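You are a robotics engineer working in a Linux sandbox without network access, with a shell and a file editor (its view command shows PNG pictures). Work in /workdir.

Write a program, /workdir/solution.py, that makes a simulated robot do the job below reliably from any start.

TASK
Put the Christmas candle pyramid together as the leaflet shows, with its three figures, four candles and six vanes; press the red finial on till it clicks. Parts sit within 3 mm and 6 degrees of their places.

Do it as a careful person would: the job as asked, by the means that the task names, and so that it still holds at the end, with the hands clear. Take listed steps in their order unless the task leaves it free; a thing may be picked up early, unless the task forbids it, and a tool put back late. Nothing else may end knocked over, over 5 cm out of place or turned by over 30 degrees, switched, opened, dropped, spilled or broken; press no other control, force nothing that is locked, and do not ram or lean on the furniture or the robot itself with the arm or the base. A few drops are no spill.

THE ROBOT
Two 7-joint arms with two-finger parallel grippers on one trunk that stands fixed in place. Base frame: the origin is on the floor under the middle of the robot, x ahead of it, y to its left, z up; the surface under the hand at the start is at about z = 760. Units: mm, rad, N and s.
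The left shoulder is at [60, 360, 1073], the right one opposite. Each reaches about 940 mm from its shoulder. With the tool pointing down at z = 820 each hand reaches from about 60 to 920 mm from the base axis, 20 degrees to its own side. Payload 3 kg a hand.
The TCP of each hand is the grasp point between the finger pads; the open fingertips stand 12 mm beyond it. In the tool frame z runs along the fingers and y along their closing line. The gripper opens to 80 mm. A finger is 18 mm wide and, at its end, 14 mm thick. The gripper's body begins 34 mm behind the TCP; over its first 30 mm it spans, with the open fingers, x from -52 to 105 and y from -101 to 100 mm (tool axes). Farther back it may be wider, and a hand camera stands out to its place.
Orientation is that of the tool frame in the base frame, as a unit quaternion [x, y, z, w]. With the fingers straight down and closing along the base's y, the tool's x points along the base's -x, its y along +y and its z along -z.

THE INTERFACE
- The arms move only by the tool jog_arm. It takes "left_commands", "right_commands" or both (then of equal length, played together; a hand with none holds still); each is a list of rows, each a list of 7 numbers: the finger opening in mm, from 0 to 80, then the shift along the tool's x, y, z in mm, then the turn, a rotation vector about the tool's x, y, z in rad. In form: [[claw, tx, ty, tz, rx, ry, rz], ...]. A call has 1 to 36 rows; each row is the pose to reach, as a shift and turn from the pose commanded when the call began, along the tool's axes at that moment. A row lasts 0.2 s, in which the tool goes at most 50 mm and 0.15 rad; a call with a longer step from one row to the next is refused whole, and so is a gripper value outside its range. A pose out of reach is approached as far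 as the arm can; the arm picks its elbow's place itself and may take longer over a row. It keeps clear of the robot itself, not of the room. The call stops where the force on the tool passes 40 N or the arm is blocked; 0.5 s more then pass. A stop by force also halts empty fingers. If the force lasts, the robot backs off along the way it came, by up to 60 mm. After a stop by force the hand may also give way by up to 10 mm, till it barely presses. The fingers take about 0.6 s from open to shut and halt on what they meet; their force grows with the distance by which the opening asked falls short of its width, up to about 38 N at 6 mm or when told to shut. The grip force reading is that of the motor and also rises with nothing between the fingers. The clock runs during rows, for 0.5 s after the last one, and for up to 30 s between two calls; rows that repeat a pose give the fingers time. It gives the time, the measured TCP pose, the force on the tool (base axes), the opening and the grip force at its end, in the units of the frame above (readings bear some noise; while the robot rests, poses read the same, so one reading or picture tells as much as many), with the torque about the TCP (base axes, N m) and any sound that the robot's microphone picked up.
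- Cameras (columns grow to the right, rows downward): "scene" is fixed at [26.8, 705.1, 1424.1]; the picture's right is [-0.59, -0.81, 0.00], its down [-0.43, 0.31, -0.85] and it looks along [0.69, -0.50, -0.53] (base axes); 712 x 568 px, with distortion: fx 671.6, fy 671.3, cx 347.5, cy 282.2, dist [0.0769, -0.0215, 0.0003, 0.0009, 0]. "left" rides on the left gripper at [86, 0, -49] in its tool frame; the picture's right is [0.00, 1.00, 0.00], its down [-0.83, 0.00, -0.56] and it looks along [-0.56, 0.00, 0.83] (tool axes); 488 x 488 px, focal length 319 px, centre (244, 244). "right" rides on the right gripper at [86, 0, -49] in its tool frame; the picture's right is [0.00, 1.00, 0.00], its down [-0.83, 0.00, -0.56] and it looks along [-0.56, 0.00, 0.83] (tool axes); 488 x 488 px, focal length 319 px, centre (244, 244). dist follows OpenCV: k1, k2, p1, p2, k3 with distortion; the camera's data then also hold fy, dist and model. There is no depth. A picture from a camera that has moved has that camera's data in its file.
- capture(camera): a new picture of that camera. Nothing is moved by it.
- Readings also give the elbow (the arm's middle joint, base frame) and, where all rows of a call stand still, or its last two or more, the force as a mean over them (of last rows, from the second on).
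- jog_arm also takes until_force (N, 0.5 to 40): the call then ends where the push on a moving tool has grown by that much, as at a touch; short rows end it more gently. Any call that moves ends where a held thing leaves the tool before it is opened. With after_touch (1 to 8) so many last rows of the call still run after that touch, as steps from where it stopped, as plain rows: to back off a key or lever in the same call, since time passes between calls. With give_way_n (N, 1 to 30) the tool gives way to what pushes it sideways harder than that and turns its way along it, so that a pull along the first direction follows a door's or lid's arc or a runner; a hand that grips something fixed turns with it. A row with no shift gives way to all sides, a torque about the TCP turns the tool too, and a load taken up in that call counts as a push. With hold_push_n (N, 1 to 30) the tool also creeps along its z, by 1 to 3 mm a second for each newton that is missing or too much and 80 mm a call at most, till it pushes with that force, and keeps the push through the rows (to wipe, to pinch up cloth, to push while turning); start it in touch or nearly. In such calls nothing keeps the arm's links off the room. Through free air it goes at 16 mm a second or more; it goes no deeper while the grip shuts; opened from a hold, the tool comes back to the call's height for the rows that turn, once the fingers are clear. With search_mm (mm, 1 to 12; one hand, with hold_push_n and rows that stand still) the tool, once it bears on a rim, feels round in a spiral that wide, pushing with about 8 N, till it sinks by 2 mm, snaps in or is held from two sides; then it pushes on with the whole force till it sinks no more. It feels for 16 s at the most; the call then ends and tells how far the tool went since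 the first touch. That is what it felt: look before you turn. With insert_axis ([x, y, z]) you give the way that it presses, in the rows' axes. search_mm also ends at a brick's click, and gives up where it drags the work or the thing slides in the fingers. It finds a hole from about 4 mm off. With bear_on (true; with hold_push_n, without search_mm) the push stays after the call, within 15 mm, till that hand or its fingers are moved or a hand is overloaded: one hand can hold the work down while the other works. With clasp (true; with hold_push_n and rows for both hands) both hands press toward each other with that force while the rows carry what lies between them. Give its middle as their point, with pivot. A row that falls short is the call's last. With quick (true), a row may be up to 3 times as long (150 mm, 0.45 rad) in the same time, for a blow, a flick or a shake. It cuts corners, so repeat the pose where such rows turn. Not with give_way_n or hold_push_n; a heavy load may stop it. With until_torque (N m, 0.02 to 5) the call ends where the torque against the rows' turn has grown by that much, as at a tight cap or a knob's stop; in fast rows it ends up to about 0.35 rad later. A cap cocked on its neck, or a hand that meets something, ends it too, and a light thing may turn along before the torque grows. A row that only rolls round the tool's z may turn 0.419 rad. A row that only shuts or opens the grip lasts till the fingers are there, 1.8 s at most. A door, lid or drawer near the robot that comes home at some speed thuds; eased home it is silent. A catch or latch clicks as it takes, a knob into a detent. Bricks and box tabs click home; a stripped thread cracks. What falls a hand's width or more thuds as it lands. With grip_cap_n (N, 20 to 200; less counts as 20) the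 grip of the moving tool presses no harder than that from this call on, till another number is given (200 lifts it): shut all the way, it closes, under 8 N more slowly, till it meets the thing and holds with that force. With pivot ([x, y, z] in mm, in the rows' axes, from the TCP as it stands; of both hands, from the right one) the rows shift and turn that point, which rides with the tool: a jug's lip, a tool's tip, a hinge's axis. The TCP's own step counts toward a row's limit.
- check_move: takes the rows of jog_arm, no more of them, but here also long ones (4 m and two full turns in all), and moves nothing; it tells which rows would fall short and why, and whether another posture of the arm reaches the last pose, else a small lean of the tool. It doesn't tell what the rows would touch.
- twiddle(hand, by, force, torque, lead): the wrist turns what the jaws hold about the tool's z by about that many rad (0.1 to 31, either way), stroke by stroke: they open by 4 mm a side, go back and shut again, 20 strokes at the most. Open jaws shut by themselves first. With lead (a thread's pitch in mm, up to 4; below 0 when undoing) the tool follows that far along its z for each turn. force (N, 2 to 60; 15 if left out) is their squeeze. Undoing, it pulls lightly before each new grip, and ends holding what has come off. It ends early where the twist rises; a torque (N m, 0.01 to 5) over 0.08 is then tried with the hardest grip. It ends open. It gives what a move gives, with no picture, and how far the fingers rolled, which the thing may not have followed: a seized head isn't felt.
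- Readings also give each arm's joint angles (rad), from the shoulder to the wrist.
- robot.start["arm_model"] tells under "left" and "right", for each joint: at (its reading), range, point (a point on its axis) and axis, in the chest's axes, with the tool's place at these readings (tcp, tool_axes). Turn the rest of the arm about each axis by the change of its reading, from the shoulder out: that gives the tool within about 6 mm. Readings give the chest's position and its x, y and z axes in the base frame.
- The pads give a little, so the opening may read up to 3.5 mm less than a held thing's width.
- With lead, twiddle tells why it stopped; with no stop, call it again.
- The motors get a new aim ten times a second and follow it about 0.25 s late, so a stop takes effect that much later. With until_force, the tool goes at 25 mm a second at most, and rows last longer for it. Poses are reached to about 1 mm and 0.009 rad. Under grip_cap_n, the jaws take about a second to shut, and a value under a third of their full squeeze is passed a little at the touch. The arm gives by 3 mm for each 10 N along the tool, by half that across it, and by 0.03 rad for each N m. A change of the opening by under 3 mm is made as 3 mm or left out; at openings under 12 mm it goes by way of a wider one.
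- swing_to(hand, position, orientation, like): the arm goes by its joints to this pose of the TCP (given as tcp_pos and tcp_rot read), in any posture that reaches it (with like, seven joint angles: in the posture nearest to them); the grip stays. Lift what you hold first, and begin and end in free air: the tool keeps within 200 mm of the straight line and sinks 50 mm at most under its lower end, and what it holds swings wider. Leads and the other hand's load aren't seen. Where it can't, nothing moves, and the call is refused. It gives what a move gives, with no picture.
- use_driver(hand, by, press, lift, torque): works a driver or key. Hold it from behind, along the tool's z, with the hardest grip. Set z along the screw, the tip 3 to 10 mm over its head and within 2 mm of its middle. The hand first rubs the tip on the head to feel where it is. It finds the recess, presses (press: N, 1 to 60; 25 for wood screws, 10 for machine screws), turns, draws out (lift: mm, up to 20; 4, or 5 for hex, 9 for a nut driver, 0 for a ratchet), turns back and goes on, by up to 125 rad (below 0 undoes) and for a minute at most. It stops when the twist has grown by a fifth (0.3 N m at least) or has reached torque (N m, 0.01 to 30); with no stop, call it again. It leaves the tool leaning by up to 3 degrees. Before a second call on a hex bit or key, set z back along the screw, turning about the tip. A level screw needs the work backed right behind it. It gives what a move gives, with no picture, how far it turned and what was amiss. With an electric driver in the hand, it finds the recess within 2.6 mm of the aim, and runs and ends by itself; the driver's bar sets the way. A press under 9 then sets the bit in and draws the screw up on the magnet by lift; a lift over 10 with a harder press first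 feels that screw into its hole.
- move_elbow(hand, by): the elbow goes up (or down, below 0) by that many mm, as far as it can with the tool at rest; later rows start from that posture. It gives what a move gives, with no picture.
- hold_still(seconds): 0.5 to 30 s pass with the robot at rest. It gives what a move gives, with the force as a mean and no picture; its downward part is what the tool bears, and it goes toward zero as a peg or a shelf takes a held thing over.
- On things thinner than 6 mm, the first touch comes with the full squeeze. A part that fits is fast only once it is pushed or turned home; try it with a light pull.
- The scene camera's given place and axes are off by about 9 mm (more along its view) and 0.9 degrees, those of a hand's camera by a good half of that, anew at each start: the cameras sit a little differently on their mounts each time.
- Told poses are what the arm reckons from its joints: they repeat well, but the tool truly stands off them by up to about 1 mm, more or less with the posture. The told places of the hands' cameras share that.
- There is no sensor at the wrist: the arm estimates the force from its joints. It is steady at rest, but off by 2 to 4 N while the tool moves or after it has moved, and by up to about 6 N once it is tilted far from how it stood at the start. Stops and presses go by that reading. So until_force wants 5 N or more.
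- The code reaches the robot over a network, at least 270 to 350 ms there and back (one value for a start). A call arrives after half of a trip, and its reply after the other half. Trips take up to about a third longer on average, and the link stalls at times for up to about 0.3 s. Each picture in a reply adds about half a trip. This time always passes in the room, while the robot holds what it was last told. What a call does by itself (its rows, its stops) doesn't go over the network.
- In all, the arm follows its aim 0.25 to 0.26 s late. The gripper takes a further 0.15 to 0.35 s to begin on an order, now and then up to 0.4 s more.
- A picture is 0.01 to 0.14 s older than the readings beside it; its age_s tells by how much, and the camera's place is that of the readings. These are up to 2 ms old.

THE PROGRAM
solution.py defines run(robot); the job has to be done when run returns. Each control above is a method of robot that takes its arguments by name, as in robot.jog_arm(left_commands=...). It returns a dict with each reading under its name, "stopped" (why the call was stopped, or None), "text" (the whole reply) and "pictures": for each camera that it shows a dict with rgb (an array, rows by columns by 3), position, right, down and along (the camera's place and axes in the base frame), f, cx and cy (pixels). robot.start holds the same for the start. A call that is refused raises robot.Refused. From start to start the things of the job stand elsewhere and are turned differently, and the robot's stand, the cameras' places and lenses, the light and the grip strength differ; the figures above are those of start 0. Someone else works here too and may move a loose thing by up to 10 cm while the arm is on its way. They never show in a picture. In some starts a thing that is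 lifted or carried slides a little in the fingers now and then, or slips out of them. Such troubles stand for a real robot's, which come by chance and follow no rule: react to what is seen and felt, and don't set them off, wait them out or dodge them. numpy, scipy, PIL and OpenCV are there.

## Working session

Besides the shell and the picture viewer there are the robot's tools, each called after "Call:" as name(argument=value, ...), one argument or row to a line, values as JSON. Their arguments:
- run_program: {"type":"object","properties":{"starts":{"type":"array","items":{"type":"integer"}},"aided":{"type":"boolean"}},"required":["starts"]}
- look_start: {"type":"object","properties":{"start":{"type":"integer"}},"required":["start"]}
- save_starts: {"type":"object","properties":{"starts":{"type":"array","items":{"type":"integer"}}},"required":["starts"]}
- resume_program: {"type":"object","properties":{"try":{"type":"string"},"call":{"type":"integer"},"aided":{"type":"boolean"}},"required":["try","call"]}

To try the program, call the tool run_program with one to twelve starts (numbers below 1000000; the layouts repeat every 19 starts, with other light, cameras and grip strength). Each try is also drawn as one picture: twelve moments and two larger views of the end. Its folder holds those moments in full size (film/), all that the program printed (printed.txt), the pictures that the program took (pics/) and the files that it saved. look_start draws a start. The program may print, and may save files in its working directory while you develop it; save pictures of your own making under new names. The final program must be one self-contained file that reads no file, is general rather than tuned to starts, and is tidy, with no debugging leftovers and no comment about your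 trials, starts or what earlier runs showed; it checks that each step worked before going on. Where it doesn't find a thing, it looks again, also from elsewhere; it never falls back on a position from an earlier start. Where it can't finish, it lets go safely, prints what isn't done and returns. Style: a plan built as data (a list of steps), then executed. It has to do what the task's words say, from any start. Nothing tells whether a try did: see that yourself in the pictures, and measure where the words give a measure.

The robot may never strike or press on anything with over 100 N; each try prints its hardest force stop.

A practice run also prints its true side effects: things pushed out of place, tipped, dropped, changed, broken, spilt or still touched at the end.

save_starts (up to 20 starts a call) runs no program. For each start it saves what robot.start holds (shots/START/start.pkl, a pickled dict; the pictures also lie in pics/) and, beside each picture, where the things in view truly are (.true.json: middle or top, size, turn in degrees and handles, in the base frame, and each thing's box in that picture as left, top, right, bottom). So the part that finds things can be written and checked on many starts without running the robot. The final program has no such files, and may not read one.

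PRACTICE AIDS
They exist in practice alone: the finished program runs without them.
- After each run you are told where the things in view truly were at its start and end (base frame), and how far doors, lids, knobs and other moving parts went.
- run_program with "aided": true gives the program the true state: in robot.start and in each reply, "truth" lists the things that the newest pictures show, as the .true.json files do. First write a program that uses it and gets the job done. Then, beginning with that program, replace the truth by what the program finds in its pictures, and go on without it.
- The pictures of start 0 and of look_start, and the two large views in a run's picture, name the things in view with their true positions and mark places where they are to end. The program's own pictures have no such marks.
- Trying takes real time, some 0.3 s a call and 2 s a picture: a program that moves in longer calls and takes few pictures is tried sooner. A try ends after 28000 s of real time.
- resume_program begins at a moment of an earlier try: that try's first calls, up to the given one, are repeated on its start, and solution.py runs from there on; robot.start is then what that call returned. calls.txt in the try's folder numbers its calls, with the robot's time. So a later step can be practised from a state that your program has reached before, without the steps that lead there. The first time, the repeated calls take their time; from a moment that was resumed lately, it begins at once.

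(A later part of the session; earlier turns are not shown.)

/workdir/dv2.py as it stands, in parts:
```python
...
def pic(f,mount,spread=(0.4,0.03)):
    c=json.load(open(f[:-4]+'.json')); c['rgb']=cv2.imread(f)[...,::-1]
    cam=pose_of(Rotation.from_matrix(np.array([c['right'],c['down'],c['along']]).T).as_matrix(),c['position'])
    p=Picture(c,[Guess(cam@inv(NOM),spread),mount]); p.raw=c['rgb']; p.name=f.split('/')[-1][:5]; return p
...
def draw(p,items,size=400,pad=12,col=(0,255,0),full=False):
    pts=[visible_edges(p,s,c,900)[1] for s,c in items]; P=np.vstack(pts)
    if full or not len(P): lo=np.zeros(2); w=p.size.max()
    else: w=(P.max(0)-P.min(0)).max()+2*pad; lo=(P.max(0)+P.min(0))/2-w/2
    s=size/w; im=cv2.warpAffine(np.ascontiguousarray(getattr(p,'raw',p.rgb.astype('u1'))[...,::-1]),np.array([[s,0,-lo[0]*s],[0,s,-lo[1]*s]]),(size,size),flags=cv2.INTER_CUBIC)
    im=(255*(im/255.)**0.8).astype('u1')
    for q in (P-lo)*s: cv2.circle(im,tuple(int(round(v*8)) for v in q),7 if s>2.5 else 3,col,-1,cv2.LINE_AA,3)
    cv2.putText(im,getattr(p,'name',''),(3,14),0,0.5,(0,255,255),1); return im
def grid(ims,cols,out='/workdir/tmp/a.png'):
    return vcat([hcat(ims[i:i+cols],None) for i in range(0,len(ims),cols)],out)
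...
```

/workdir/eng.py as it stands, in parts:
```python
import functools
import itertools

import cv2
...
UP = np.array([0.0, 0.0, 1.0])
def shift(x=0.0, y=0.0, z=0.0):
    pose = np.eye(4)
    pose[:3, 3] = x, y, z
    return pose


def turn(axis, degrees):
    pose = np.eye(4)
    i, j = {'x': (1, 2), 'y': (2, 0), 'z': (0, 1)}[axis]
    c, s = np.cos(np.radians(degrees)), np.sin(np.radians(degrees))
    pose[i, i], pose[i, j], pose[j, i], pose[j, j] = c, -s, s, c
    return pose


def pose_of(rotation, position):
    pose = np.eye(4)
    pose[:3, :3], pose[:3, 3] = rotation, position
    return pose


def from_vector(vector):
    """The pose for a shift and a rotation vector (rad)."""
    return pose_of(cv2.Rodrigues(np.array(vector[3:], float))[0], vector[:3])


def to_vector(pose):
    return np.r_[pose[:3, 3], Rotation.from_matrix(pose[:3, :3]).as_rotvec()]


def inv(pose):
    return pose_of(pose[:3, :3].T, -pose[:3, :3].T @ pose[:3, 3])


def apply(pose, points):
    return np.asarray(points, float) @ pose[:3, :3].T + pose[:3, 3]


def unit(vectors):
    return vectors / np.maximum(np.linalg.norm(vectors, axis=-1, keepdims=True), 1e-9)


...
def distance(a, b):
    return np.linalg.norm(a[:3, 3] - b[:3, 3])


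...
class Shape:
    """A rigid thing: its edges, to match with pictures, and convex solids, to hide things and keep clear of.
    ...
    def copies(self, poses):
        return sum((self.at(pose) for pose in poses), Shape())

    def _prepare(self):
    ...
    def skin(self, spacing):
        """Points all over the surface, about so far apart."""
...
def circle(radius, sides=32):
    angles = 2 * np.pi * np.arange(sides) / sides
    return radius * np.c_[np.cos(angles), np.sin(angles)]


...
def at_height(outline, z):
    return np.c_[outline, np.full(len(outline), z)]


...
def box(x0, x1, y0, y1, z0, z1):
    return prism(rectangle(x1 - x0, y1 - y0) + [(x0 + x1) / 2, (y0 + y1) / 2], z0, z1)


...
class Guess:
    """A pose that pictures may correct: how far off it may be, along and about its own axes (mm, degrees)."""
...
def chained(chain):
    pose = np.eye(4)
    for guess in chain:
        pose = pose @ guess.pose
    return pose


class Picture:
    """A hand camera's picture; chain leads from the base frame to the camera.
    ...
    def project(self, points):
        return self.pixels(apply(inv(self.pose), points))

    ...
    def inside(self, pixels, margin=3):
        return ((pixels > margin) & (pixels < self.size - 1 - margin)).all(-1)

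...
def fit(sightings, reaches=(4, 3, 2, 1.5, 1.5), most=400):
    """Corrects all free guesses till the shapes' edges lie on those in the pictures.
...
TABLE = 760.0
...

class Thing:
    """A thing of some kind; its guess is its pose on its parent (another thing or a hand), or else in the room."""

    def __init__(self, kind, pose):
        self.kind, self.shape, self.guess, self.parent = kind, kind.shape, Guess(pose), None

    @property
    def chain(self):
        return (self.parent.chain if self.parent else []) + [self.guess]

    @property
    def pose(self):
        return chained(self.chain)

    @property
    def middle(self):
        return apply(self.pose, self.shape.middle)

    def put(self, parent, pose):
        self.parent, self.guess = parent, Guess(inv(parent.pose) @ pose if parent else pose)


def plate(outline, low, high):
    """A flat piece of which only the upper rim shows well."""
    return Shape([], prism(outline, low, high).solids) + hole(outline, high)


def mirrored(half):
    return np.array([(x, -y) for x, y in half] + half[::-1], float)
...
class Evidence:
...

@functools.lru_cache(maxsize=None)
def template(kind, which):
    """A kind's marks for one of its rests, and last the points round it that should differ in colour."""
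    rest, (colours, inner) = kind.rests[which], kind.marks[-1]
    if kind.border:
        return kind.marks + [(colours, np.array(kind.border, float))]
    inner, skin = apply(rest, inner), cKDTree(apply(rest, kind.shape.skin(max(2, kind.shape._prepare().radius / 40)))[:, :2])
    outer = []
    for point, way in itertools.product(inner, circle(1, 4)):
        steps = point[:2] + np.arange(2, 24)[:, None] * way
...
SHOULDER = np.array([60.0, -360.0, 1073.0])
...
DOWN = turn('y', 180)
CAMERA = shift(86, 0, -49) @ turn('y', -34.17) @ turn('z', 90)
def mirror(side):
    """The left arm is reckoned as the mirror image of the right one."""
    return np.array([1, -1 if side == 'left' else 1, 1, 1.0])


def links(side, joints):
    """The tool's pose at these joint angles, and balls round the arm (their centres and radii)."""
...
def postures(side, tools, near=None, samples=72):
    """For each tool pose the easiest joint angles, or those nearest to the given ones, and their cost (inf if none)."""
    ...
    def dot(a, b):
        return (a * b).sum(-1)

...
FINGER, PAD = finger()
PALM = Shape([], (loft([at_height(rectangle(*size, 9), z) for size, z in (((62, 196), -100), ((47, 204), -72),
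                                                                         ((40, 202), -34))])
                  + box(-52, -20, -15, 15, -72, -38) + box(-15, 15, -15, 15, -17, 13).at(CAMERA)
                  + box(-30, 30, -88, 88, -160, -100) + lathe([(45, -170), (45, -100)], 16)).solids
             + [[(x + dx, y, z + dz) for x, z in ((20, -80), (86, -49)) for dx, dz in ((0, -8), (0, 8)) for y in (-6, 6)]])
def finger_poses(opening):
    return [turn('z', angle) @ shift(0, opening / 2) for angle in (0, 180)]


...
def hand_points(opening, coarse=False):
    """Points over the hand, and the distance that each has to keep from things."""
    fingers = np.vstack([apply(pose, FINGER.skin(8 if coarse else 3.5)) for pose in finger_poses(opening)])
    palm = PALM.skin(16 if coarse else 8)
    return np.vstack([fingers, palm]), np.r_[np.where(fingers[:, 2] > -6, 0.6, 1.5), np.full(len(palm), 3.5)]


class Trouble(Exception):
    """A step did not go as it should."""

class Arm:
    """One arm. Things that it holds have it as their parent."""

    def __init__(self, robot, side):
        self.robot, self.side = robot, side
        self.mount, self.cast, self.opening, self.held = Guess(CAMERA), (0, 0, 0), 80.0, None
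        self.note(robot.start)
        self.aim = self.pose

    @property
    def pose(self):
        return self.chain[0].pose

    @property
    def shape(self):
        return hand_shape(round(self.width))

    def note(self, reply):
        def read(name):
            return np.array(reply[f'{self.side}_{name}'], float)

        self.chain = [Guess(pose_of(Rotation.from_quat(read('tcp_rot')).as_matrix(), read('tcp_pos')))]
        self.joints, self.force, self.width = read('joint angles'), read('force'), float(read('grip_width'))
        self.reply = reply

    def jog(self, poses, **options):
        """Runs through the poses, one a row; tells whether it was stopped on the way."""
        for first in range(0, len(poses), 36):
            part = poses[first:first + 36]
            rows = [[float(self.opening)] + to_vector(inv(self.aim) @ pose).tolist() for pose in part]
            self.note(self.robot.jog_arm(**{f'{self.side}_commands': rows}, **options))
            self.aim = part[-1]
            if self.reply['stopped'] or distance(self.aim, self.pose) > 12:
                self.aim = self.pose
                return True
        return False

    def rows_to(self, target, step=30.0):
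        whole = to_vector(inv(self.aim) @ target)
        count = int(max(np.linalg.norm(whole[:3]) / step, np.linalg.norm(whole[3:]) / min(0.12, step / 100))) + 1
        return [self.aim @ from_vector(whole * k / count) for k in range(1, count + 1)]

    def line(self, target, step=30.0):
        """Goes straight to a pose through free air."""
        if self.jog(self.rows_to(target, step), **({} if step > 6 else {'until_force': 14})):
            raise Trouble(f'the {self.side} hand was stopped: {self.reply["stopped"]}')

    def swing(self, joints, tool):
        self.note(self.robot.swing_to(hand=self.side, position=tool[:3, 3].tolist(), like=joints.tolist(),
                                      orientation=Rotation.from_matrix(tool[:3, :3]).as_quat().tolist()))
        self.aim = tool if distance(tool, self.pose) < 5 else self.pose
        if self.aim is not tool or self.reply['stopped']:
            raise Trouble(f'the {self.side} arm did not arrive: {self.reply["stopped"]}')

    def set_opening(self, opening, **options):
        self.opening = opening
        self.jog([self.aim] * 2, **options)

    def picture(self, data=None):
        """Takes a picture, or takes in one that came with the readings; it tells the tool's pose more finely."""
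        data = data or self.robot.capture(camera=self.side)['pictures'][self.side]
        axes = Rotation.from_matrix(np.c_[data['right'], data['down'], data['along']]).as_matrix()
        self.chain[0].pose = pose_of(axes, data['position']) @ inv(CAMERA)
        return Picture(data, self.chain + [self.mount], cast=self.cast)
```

View /workdir/tmp/a.png

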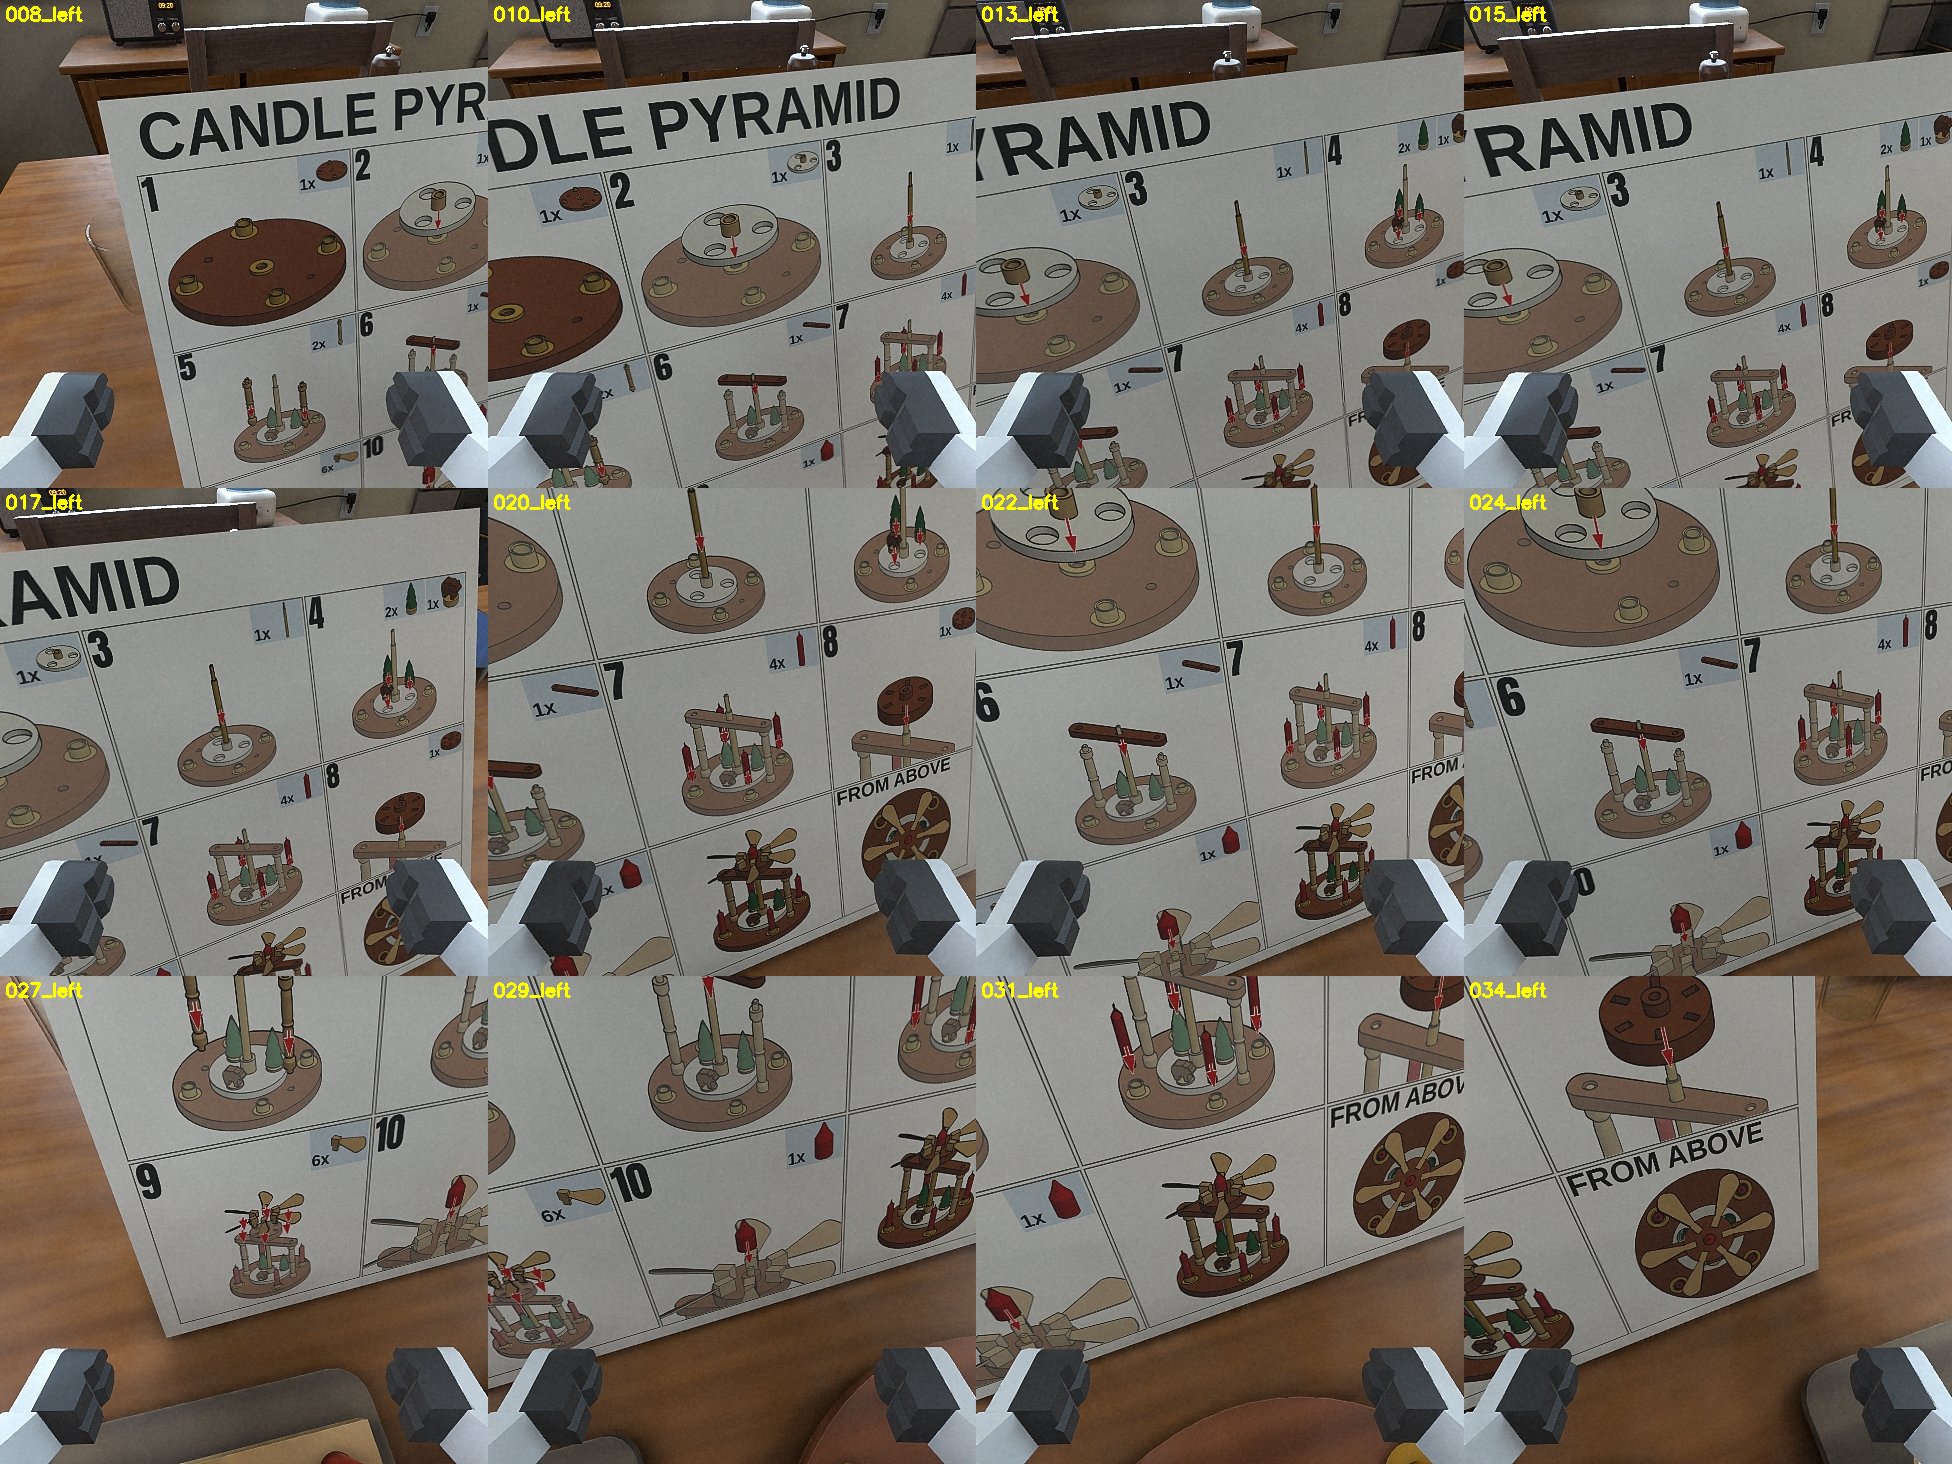

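```bash
cd /workdir
python - <<'EOF'
import re
p='src/c_parts.py'; s=open(p).read()
a=s.index('class Thing:'); b=s.index('def plate(')
s=s[:a]+'''class Thing:
    """A thing of some kind, on its parent (another thing or a hand) or else loose in the room.

    Pictures may correct its pose by its slack, along and about the axes of its pivot."""

    def __init__(self, kind, pose):
        self.kind, self.shape = kind, kind.shape._prepare()
        self.put(None, pose)

    def put(self, parent, pose, pivot=None, slack=(2, 2, 1, 2, 2, 3)):
        pivot = shift(*apply(pose, self.shape.middle)) if pivot is None else pivot
        self.parent, self.slack = parent, slack
        self.play, self.rest = Guess(inv(parent.pose) @ pivot if parent else pivot), Guess(inv(pivot) @ pose)

    @property
    def chain(self):
        return (self.parent.chain if self.parent else []) + [self.play, self.rest]

    @property
    def pose(self):
        return chained(self.chain)

    @property
    def middle(self):
        return apply(self.pose, self.shape.middle)


'''+s[b:]
open(p,'w').write(s)

p='src/e_arm.py'; s=open(p).read()
a=s.index('class Arm:')
s=s[:a]+'''class Arm:
    """One arm. What it holds has it as its parent.

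    told is the tool's pose as the arm reckons it, aim what it was last asked for in that reckoning, and pose
    where the tool truly is, as far as pictures have shown since the last swing."""

    def __init__(self, robot, side):
        self.robot, self.side = robot, side
        self.mount, self.cast, self.opening, self.held = Guess(CAMERA), (0, 0, 0), 80.0, None
        self.note(robot.start, np.eye(4))
        self.aim = self.told

    @property
    def pose(self):
        return self.chain[0].pose

    @property
    def error(self):
        return self.pose @ inv(self.told)

    def note(self, reply, error):
        def read(name):
            return np.array(reply[f'{self.side}_{name}'], float)

        self.told = pose_of(Rotation.from_quat(read('tcp_rot')).as_matrix(), read('tcp_pos'))
        self.chain, self.reply = [Guess(error @ self.told)], reply
        self.joints, self.force, self.width = read('joint angles'), read('force'), float(read('grip_width'))

    def call(self, control, **arguments):
        try:
            return getattr(self.robot, control)(**arguments)
        except self.robot.Refused as refusal:
            raise Trouble(f'{control} was refused: {refusal}') from refusal

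    def jog(self, aims, **options):
        """Runs through the aims, one a row; tells whether it was stopped on the way."""
        for first in range(0, len(aims), 36):
            part = aims[first:first + 36]
            rows = [[float(self.opening)] + to_vector(inv(self.aim) @ aim).tolist() for aim in part]
            self.note(self.call('jog_arm', **{f'{self.side}_commands': rows}, **options), self.error)
            self.aim = part[-1]
            if self.reply['stopped'] or distance(self.aim, self.told) > 12:
                self.aim = self.told
                return True
        return False

    def go(self, poses, step=30.0, **options):
        """Goes straight from pose to pose, so far a row; tells whether it was stopped on the way."""
        aims = [self.aim]
        for pose in poses:
            start = aims[-1]
            whole = to_vector(inv(start) @ inv(self.error) @ pose)
            count = int(max(np.linalg.norm(whole[:3]) / step, np.linalg.norm(whole[3:]) / min(0.12, step / 100))) + 1
            aims += [start @ from_vector(whole * k / count) for k in range(1, count + 1)]
        return self.jog(aims[1:], **options)

    def line(self, *poses, careful=False):
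        """Goes along a way on which it should meet nothing."""
        if self.go(poses, 5, until_force=14) if careful else self.go(poses, 16):
            raise Trouble(f'the {self.side} hand was stopped: {self.reply["stopped"]}')

    def swing(self, joints, tool):
        self.note(self.call('swing_to', hand=self.side, position=tool[:3, 3].tolist(), like=joints.tolist(),
                            orientation=Rotation.from_matrix(tool[:3, :3]).as_quat().tolist()), np.eye(4))
        self.aim = tool if distance(tool, self.told) < 5 else self.told
        if self.aim is not tool or self.reply['stopped']:
            raise Trouble(f'the {self.side} arm did not arrive: {self.reply["stopped"]}')

    def set_opening(self, opening):
        if opening != self.opening:
            self.opening = opening
            self.jog([self.aim] * 2)

    def picture(self):
        """Takes a picture, which also tells the tool's pose more finely than the readings do."""
        data, error = self.call('capture', camera=self.side)['pictures'][self.side], self.error
        axes = Rotation.from_matrix(np.c_[data['right'], data['down'], data['along']]).as_matrix()
        self.told = pose_of(axes, data['position']) @ inv(CAMERA)
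        self.chain[0].pose = error @ self.told
        return Picture(data, self.chain + [self.mount], cast=self.cast)
'''
open(p,'w').write(s)
EOF
cat > src/f_room.py <<'EOF'


# ---------------------------------------------------------------- getting about without touching anything

MARGIN = 22.0
TABLE_TOP = box(530, 1500, -900, 900, TABLE - 60, TABLE)
BEYOND = box(1040, 1500, -900, 900, TABLE, TABLE + 320)
UNSEEN = box(530, 1500, -900, 900, TABLE, TABLE + 100) + box(810, 1500, -900, 900, TABLE, TABLE + 230)
VIEW_GRID = np.array(list(itertools.product(range(0, 360, 15), (10, 22, 34, 46, 58, 72), (140, 175, 220, 280, 350, 450),
                                            (0, -35, 35, -75, 75, -125, 125, 180))), float)
VIEWS = np.array([turn('z', azimuth) @ turn('y', -elevation) @ shift(span) @ turn('y', -90) @ turn('z', roll - 90)
                  for azimuth, elevation, span, roll in VIEW_GRID])


@functools.lru_cache(maxsize=None)
def ball(radius):
    rings = [at_height(circle(radius * np.cos(angle), 10), radius * np.sin(angle)) for angle in np.linspace(-1.3, 1.3, 6)]
    return Shape([], [np.vstack(rings)])


def arm_bodies(side, joints, tool, opening):
    """An arm as shapes and their poses."""
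    _, centres, radii = links(side, joints)
    return [(hand_shape(round(opening)), tool)] + [(ball(radius), shift(*centre)) for centre, radius in zip(centres, radii)]


class Space:
    """Bodies to keep clear of, each a shape and its pose."""

    def __init__(self, bodies):
        self.bodies = [(shape._prepare(), pose) for shape, pose in bodies]
        corners = [apply(pose, shape.corners) for shape, pose in self.bodies]
        self.low, self.high = np.array([c.min(0) for c in corners]), np.array([c.max(0) for c in corners])
        self.backs = [inv(pose) for _, pose in self.bodies]

    def gap(self, points, keep=0.0, reach=MARGIN + 8):
        """The least room between the bodies and balls of radius keep round the points, up to the reach."""
        bound = reach + np.max(keep)
        near = ((self.low < points.max(0) + bound) & (self.high > points.min(0) - bound)).all(1)
        return min([reach] + [(self.bodies[k][0].gap(apply(self.backs[k], points), bound) - keep).min()
                              for k in np.flatnonzero(near)])

    def hand_gap(self, tool, opening, coarse=False, reach=MARGIN + 8):
        points, keep = hand_points(round(opening), coarse)
        return self.gap(apply(tool, points), keep, reach)

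    def arm_gap(self, side, joints):
        return self.gap(*links(side, joints)[1:])

    def lets_pass(self, side, joints, opening, load=None, margin=MARGIN):
        """Is the arm in free air, with the points of its load in the tool's frame?"""
        tool, centres, radii = links(side, joints)
        return (self.gap(centres, radii, margin) > margin / 2 and self.hand_gap(tool, opening, True, margin) >= margin
                and (load is None or self.gap(apply(tool, load), 0.0, margin) >= margin))

    def hides(self, eye, points):
        hidden = np.zeros(len(points), bool)
        for (shape, _), back in zip(self.bodies, self.backs):
            hidden |= shape.hides(apply(back, eye), apply(back, points), 0.0)
        return hidden


def way_out(space, side, tool, joints, opening, load=None, least=0.0):
    """The end of a straight way from a tight place into free air, as the tool's pose and the joint angles."""
    back = unit((SHOULDER * mirror(side)[:3] - tool[:3, 3]) * (1, 1, 0))
    headings = [-tool[:3, 2], UP, unit(UP + back), back, unit(UP - tool[:3, 2])]
    for heading in headings if load is None else [UP] + headings[2:] + headings[:1]:
        gone = 0.0
        while gone < 200:
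            pose = shift(*gone * heading) @ tool
            gap = min(space.hand_gap(pose, opening), MARGIN + 8 if load is None else space.gap(apply(pose, load)))
            if gap < 0 < gone:
                break
            if gap > MARGIN + 4 and gone >= least:
                (after,), (cost,) = postures(side, pose, joints)
                if cost == np.inf or np.abs(after - joints).max() > 0.8:
                    break
                if space.lets_pass(side, after, opening, load):
                    return pose, after
            gone += np.clip(gap, 4, 12)
    return None


def route(space, side, start, goal, opening, load, margin):
    """Joint angles to swing through, in free air all the way; None if there are none."""

    def clear(a, b):
        ends = [links(side, q)[0][:3, 3] for q in (a, b)]
        count = int(np.abs(b - a) @ (30, 30, 20, 20, 10, 12, 5)) + 2
        for share in sorted(np.linspace(0, 1, count + 1)[1:-1], key=lambda share: (share * 7.3) % 1):
            joints = a + share * (b - a)
            tcp = links(side, joints)[0][:3, 3]
            if (tcp[2] < min(ends[0][2], ends[1][2]) - 40 or np.linalg.norm(tcp - np.dot((1 - share, share), ends)) > 180
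                    or not space.lets_pass(side, joints, opening, load, margin)):
                return False
        return True

    nodes = [start, goal]
    for joints in (start, goal, (start + goal) / 2):
        moves = [shift(-back, 0, up) for back, up in ((0, 70), (70, 0), (70, 110), (160, 40), (150, 190))]
        found, costs = postures(side, np.array(moves) @ links(side, joints)[0], joints)
        nodes += list(found[costs < np.inf])
    nodes += list(postures(side, [shift(x, y * mirror(side)[1], z) @ DOWN for x, y, z in (
        (560, -380, 1100), (560, -100, 1120), (420, -250, 1050))])[0])
    nodes = nodes[:2] + [joints for joints in nodes[2:] if space.lets_pass(side, joints, opening, load)]
    queue, reached = [(0.0, 0.0, (0,))], set()
    while queue:
        _, spent, path = heapq.heappop(queue)
        if path[-1] in reached or len(path) > 1 and not clear(nodes[path[-2]], nodes[path[-1]]):
            continue
        if path[-1] == 1:
            return [nodes[k] for k in path[1:]]
        reached.add(path[-1])
        for k in set(range(len(nodes))) - reached:
            cost = spent + 1 + np.linalg.norm(nodes[k] - nodes[path[-1]])
            heapq.heappush(queue, (cost + (k != 1) + np.linalg.norm(nodes[k] - goal), cost, path + (k,)))
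    return None


class Bench:
    """The two arms and the things that they know of."""

    def __init__(self, robot):
        self.arms = [Arm(robot, 'left'), Arm(robot, 'right')]
        self.things, self.fixed = [], [TABLE_TOP, BEYOND, UNSEEN]

    def other(self, arm):
        return self.arms[arm is self.arms[0]]

    def all_of(self, kind):
        return [thing for thing in self.things if thing.kind is kind]

    def bodies(self, but=()):
        """What stands on the table, as shapes and their poses."""
        return [(shape, np.eye(4)) for shape in self.fixed] + [
            (thing.shape, thing.pose) for thing in self.things if thing.parent not in self.arms and thing not in but]

    def space(self, arm, but=()):
        """All that is in an arm's way, the other arm and its load included."""
        other = self.other(arm)
        load = [(other.held.shape, other.held.pose)] if other.held and other.held not in but else []
        return Space(self.bodies(but) + load + arm_bodies(other.side, other.joints, other.pose, other.width))

    def load(self, arm):
        return arm.held and apply(inv(arm.pose) @ arm.held.pose, arm.held.shape.skin(6))

    def clear_off(self, arm):
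        """Brings a hand that is close to something into free air."""
        space, load = self.space(arm), self.load(arm)
        if not space.lets_pass(arm.side, arm.joints, arm.width, load, MARGIN - 6):
            way = way_out(space, arm.side, arm.pose, arm.joints, arm.width, load)
            arm.line(way[0] if way else shift(*-15 * arm.pose[:3, 2] + 25 * UP) @ arm.pose, careful=True)

    def park(self, arm):
        tool = shift(500, -440 * mirror(arm.side)[1], 1080) @ DOWN
        if distance(tool, arm.pose) > 20:
            self.travel(arm, tool, postures(arm.side, tool)[0][0], insist=False)

    def travel(self, arm, tool, joints, insist=True):
        """Swings to a pose in free air; if it insists, the other arm makes room where that is needed."""
        self.clear_off(arm)
        space, load = self.space(arm), self.load(arm)
        path = space.lets_pass(arm.side, joints, arm.width, load, MARGIN - 4) and route(
            space, arm.side, arm.joints, joints, arm.width, load, MARGIN - 6)
        if path:
            for via in path[:-1]:
                arm.swing(via, links(arm.side, via)[0])
            arm.swing(joints, tool)
        elif insist:
            self.park(self.other(arm))
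            self.travel(arm, tool, joints, insist=False)
        else:
            raise Trouble(f'the {arm.side} arm has no free way')

    def look(self, arm):
        """Takes a picture and notes what is in it."""
        picture = arm.picture()
        for each in self.arms:
            hand, *balls = arm_bodies(each.side, each.joints, each.pose, each.width)
            picture.hands += [(hand[0] if each is not arm else fingers_shape(round(each.width)), each.chain)]
            picture.hands += [(shape, [Guess(pose)]) for shape, pose in balls
                              if each is not arm and picture.inside(picture.project(pose[:3, 3]), -150)]
        picture.covers = [(thing.shape, thing.chain) for thing in self.things]
        picture.pads = [(PAD, each.chain + [Guess(pose)]) for each in self.arms for pose in finger_poses(each.width)]
        return picture

    def watch(self, arm, points, span, earlier=(), keep_off=(), but=(), elevation=45.0):
        """Brings a camera to where it sees the points well, from about so far and from another side than earlier ones.

        It stays clear of the bodies in keep_off as well; the things in but don't count as being in its sight's way."""
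        points = np.reshape(points, (-1, 3))
        target = points.mean(0)
        cameras = np.r_[[arm.pose @ arm.mount.pose], shift(*target) @ VIEWS]
        rays = cameras[:, :3, 3] - target
        spans, rays = np.linalg.norm(rays, axis=1), unit(rays)
        dislike = (3 * np.abs(np.log(spans / span)) + np.abs(np.degrees(np.arcsin(rays[:, 2])) - elevation) / 40
                   + np.maximum(0, 0.93 + (rays * cameras[:, :3, 2]).sum(1)) * 40
                   + sum(2.5 * (rays @ unit(picture.pose[:3, 3] - target)) ** 4 for picture in earlier))
        near = np.linalg.norm(cameras[:, :3, 3] - SHOULDER * mirror(arm.side)[:3], axis=1) < 880
        order = np.argsort(np.where(near, dislike, np.inf))[:2000]
        tools = cameras[order] @ inv(arm.mount.pose)
        joints, effort = postures(arm.side, tools, samples=36)
        joints[order == 0], effort[order == 0] = arm.joints, 0.0
        costs = dislike[order] + 0.5 * effort + 0.12 * np.linalg.norm(joints - arm.joints, axis=1)
        space, sight = Space(self.space(arm).bodies + list(keep_off)), Space(self.space(arm, but).bodies[len(self.fixed):])
        found = []
        for k in np.argsort(costs)[:400]:
            if costs[k] == np.inf or len(found) > 3 and costs[k] > min(found)[0]:
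                break
            if space.lets_pass(arm.side, joints[k], arm.width, self.load(arm)):
                found.append((costs[k] + 5 * sight.hides(cameras[order[k], :3, 3], points).mean(), k))
        for _, k in sorted(found)[:5]:
            if order[k] == 0:
                return
            if route(self.space(arm), arm.side, arm.joints, joints[k], arm.width, self.load(arm), MARGIN - 6):
                return self.travel(arm, tools[k], joints[k], insist=False)
        raise Trouble(f'the {arm.side} camera finds no place to look from')

    def look_round(self, arm, points, span, count, but=(), elevation=50.0):
        pictures = []
        for _ in range(count):
            self.watch(arm, points, span, pictures, but=but, elevation=elevation)
            pictures.append(self.look(arm))
        return pictures
EOF
python - <<'EOF'
p='/workdir/src/e_arm.py'; s=open(p).read()
s=s.replace('''@functools.lru_cache(maxsize=None)
def hand_shape(opening):
    return FINGER.copies(finger_poses(opening)) + PALM
''','''@functools.lru_cache(maxsize=None)
def fingers_shape(opening):
    return FINGER.copies(finger_poses(opening))


@functools.lru_cache(maxsize=None)
def hand_shape(opening):
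    return fingers_shape(opening) + PALM
''')
open(p,'w').write(s)
p='/workdir/src/a_geom.py'; s=open(p).read()
s=s.replace('import functools\n','import functools\nimport heapq\n')
open(p,'w').write(s)
EOF
cat > cal_t.py <<'EOF'
from c1 import *
import sys
# pads: how well do they fit, and with which edges
M=pickle.load(open('tmp/m9.pkl','rb')); ims=[]
for s in (2,5,6,11,13,15):
    for side in ('left','right'):
        m=Guess(M[s,side],(1.5,1.5,1.5,.05,.05,.05)); P=[pic(f,m,None) for f in sorted(glob.glob(f'runs/009_start{s}/pics/*_{side}.png'))[:4]]
        sg=[(p,PAD,[p.chain[0],Guess(f)]) for p in P for f in finger_poses(80)]
        sh,ct=fit(sg,(6,5,4,3,2,1.5,1.5)); print(s,side,sh,to_vector(inv(M[s,side])@m.pose)*[1,1,1,1e3,1e3,1e3],to_vector(inv(CAMERA)@m.pose)[:3])
        if side=='left': ims+= [draw(sg[k][0],[sg[k][1:]],300) for k in (2,3)]
grid(ims,4)
EOF
cat > build.sh <<'EOF'
#!/bin/bash
# usage: build.sh [final]
cd /workdir
cat src/a_geom.py src/b_fit.py src/c_parts.py src/d_find.py src/e_arm.py src/f_room.py $(ls src/g_*.py src/h_*.py src/i_*.py src/j_*.py 2>/dev/null) > eng.py
if [ "$1" = final ]; then cp eng.py solution.py; else cat eng.py src/z_dev.py > solution.py; fi
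EOF
chmod +x build.sh; touch src/z_dev.py; ./build.sh; python cal_t.py
```

```text
2 left [0.61 0.59 0.58 0.62 0.61 0.57 0.55 0.57] [ 0.32 -0.06 -0.08  0.04 -0.36 -0.58] [-2.1   6.16  2.79]
2 right [0.62 0.6  0.63 0.6  0.59 0.59 0.63 0.5 ] [ 0.27  0.45  0.77 -0.66  0.04  0.11] [ 5.59  2.02 -2.46]
5 left [0.66 0.6  0.64 0.66 0.65 0.64 0.61 0.63] [-0.15  0.4   0.4  -0.64  0.32  0.54] [-1.09  1.91 -7.2 ]
5 right [0.59 0.63 0.58 0.63 0.55 0.6  0.59 0.57] [ 0.06  0.16  0.44 -0.38 -0.28  0.2 ] [ 7.26  1.97 12.55]
6 left [0.6  0.63 0.63 0.6  0.63 0.58 0.58 0.58] [ 0.27  0.65 -0.11 -0.75 -0.27 -1.02] [-3.52  0.44 -1.39]
6 right [0.59 0.65 0.64 0.62 0.64 0.57 0.62 0.52] [ 0.07  0.17  0.92 -1.06 -0.59  0.3 ] [-4.52 -1.38  9.27]
11 left [0.63 0.62 0.62 0.58 0.62 0.61 0.58 0.58] [-0.19  0.62  0.   -0.59 -0.47 -0.73] [-0.    0.24  4.54]
11 right [0.55 0.54 0.62 0.51 0.58 0.51 0.6  0.42] [-0.16  0.19 -0.04  0.3  -0.24 -0.1 ] [ 1.22 -0.44  0.64]
13 left [0.45 0.31 0.46 0.28 0.46 0.31 0.48 0.22] [-1.05 -0.45  1.46  0.01  0.24 -0.42] [ -4.41   3.73 -15.77]
13 right [0.58 0.56 0.6  0.54 0.59 0.53 0.59 0.44] [ 0.38  0.69  0.48  0.16 -0.06  0.32] [-1.44  3.11  2.14]
15 left [0.61 0.64 0.62 0.65 0.6  0.62 0.6  0.58] [ 0.28  0.62 -0.18  0.05 -0.23 -0.45] [-1.91  3.05 -8.87]
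15 right [0.58 0.6  0.63 0.58 0.62 0.55 0.62 0.48] [-0.11  0.29  0.76 -0.39 -0.83 -0.16] [-1.94  1.6   9.37]
```

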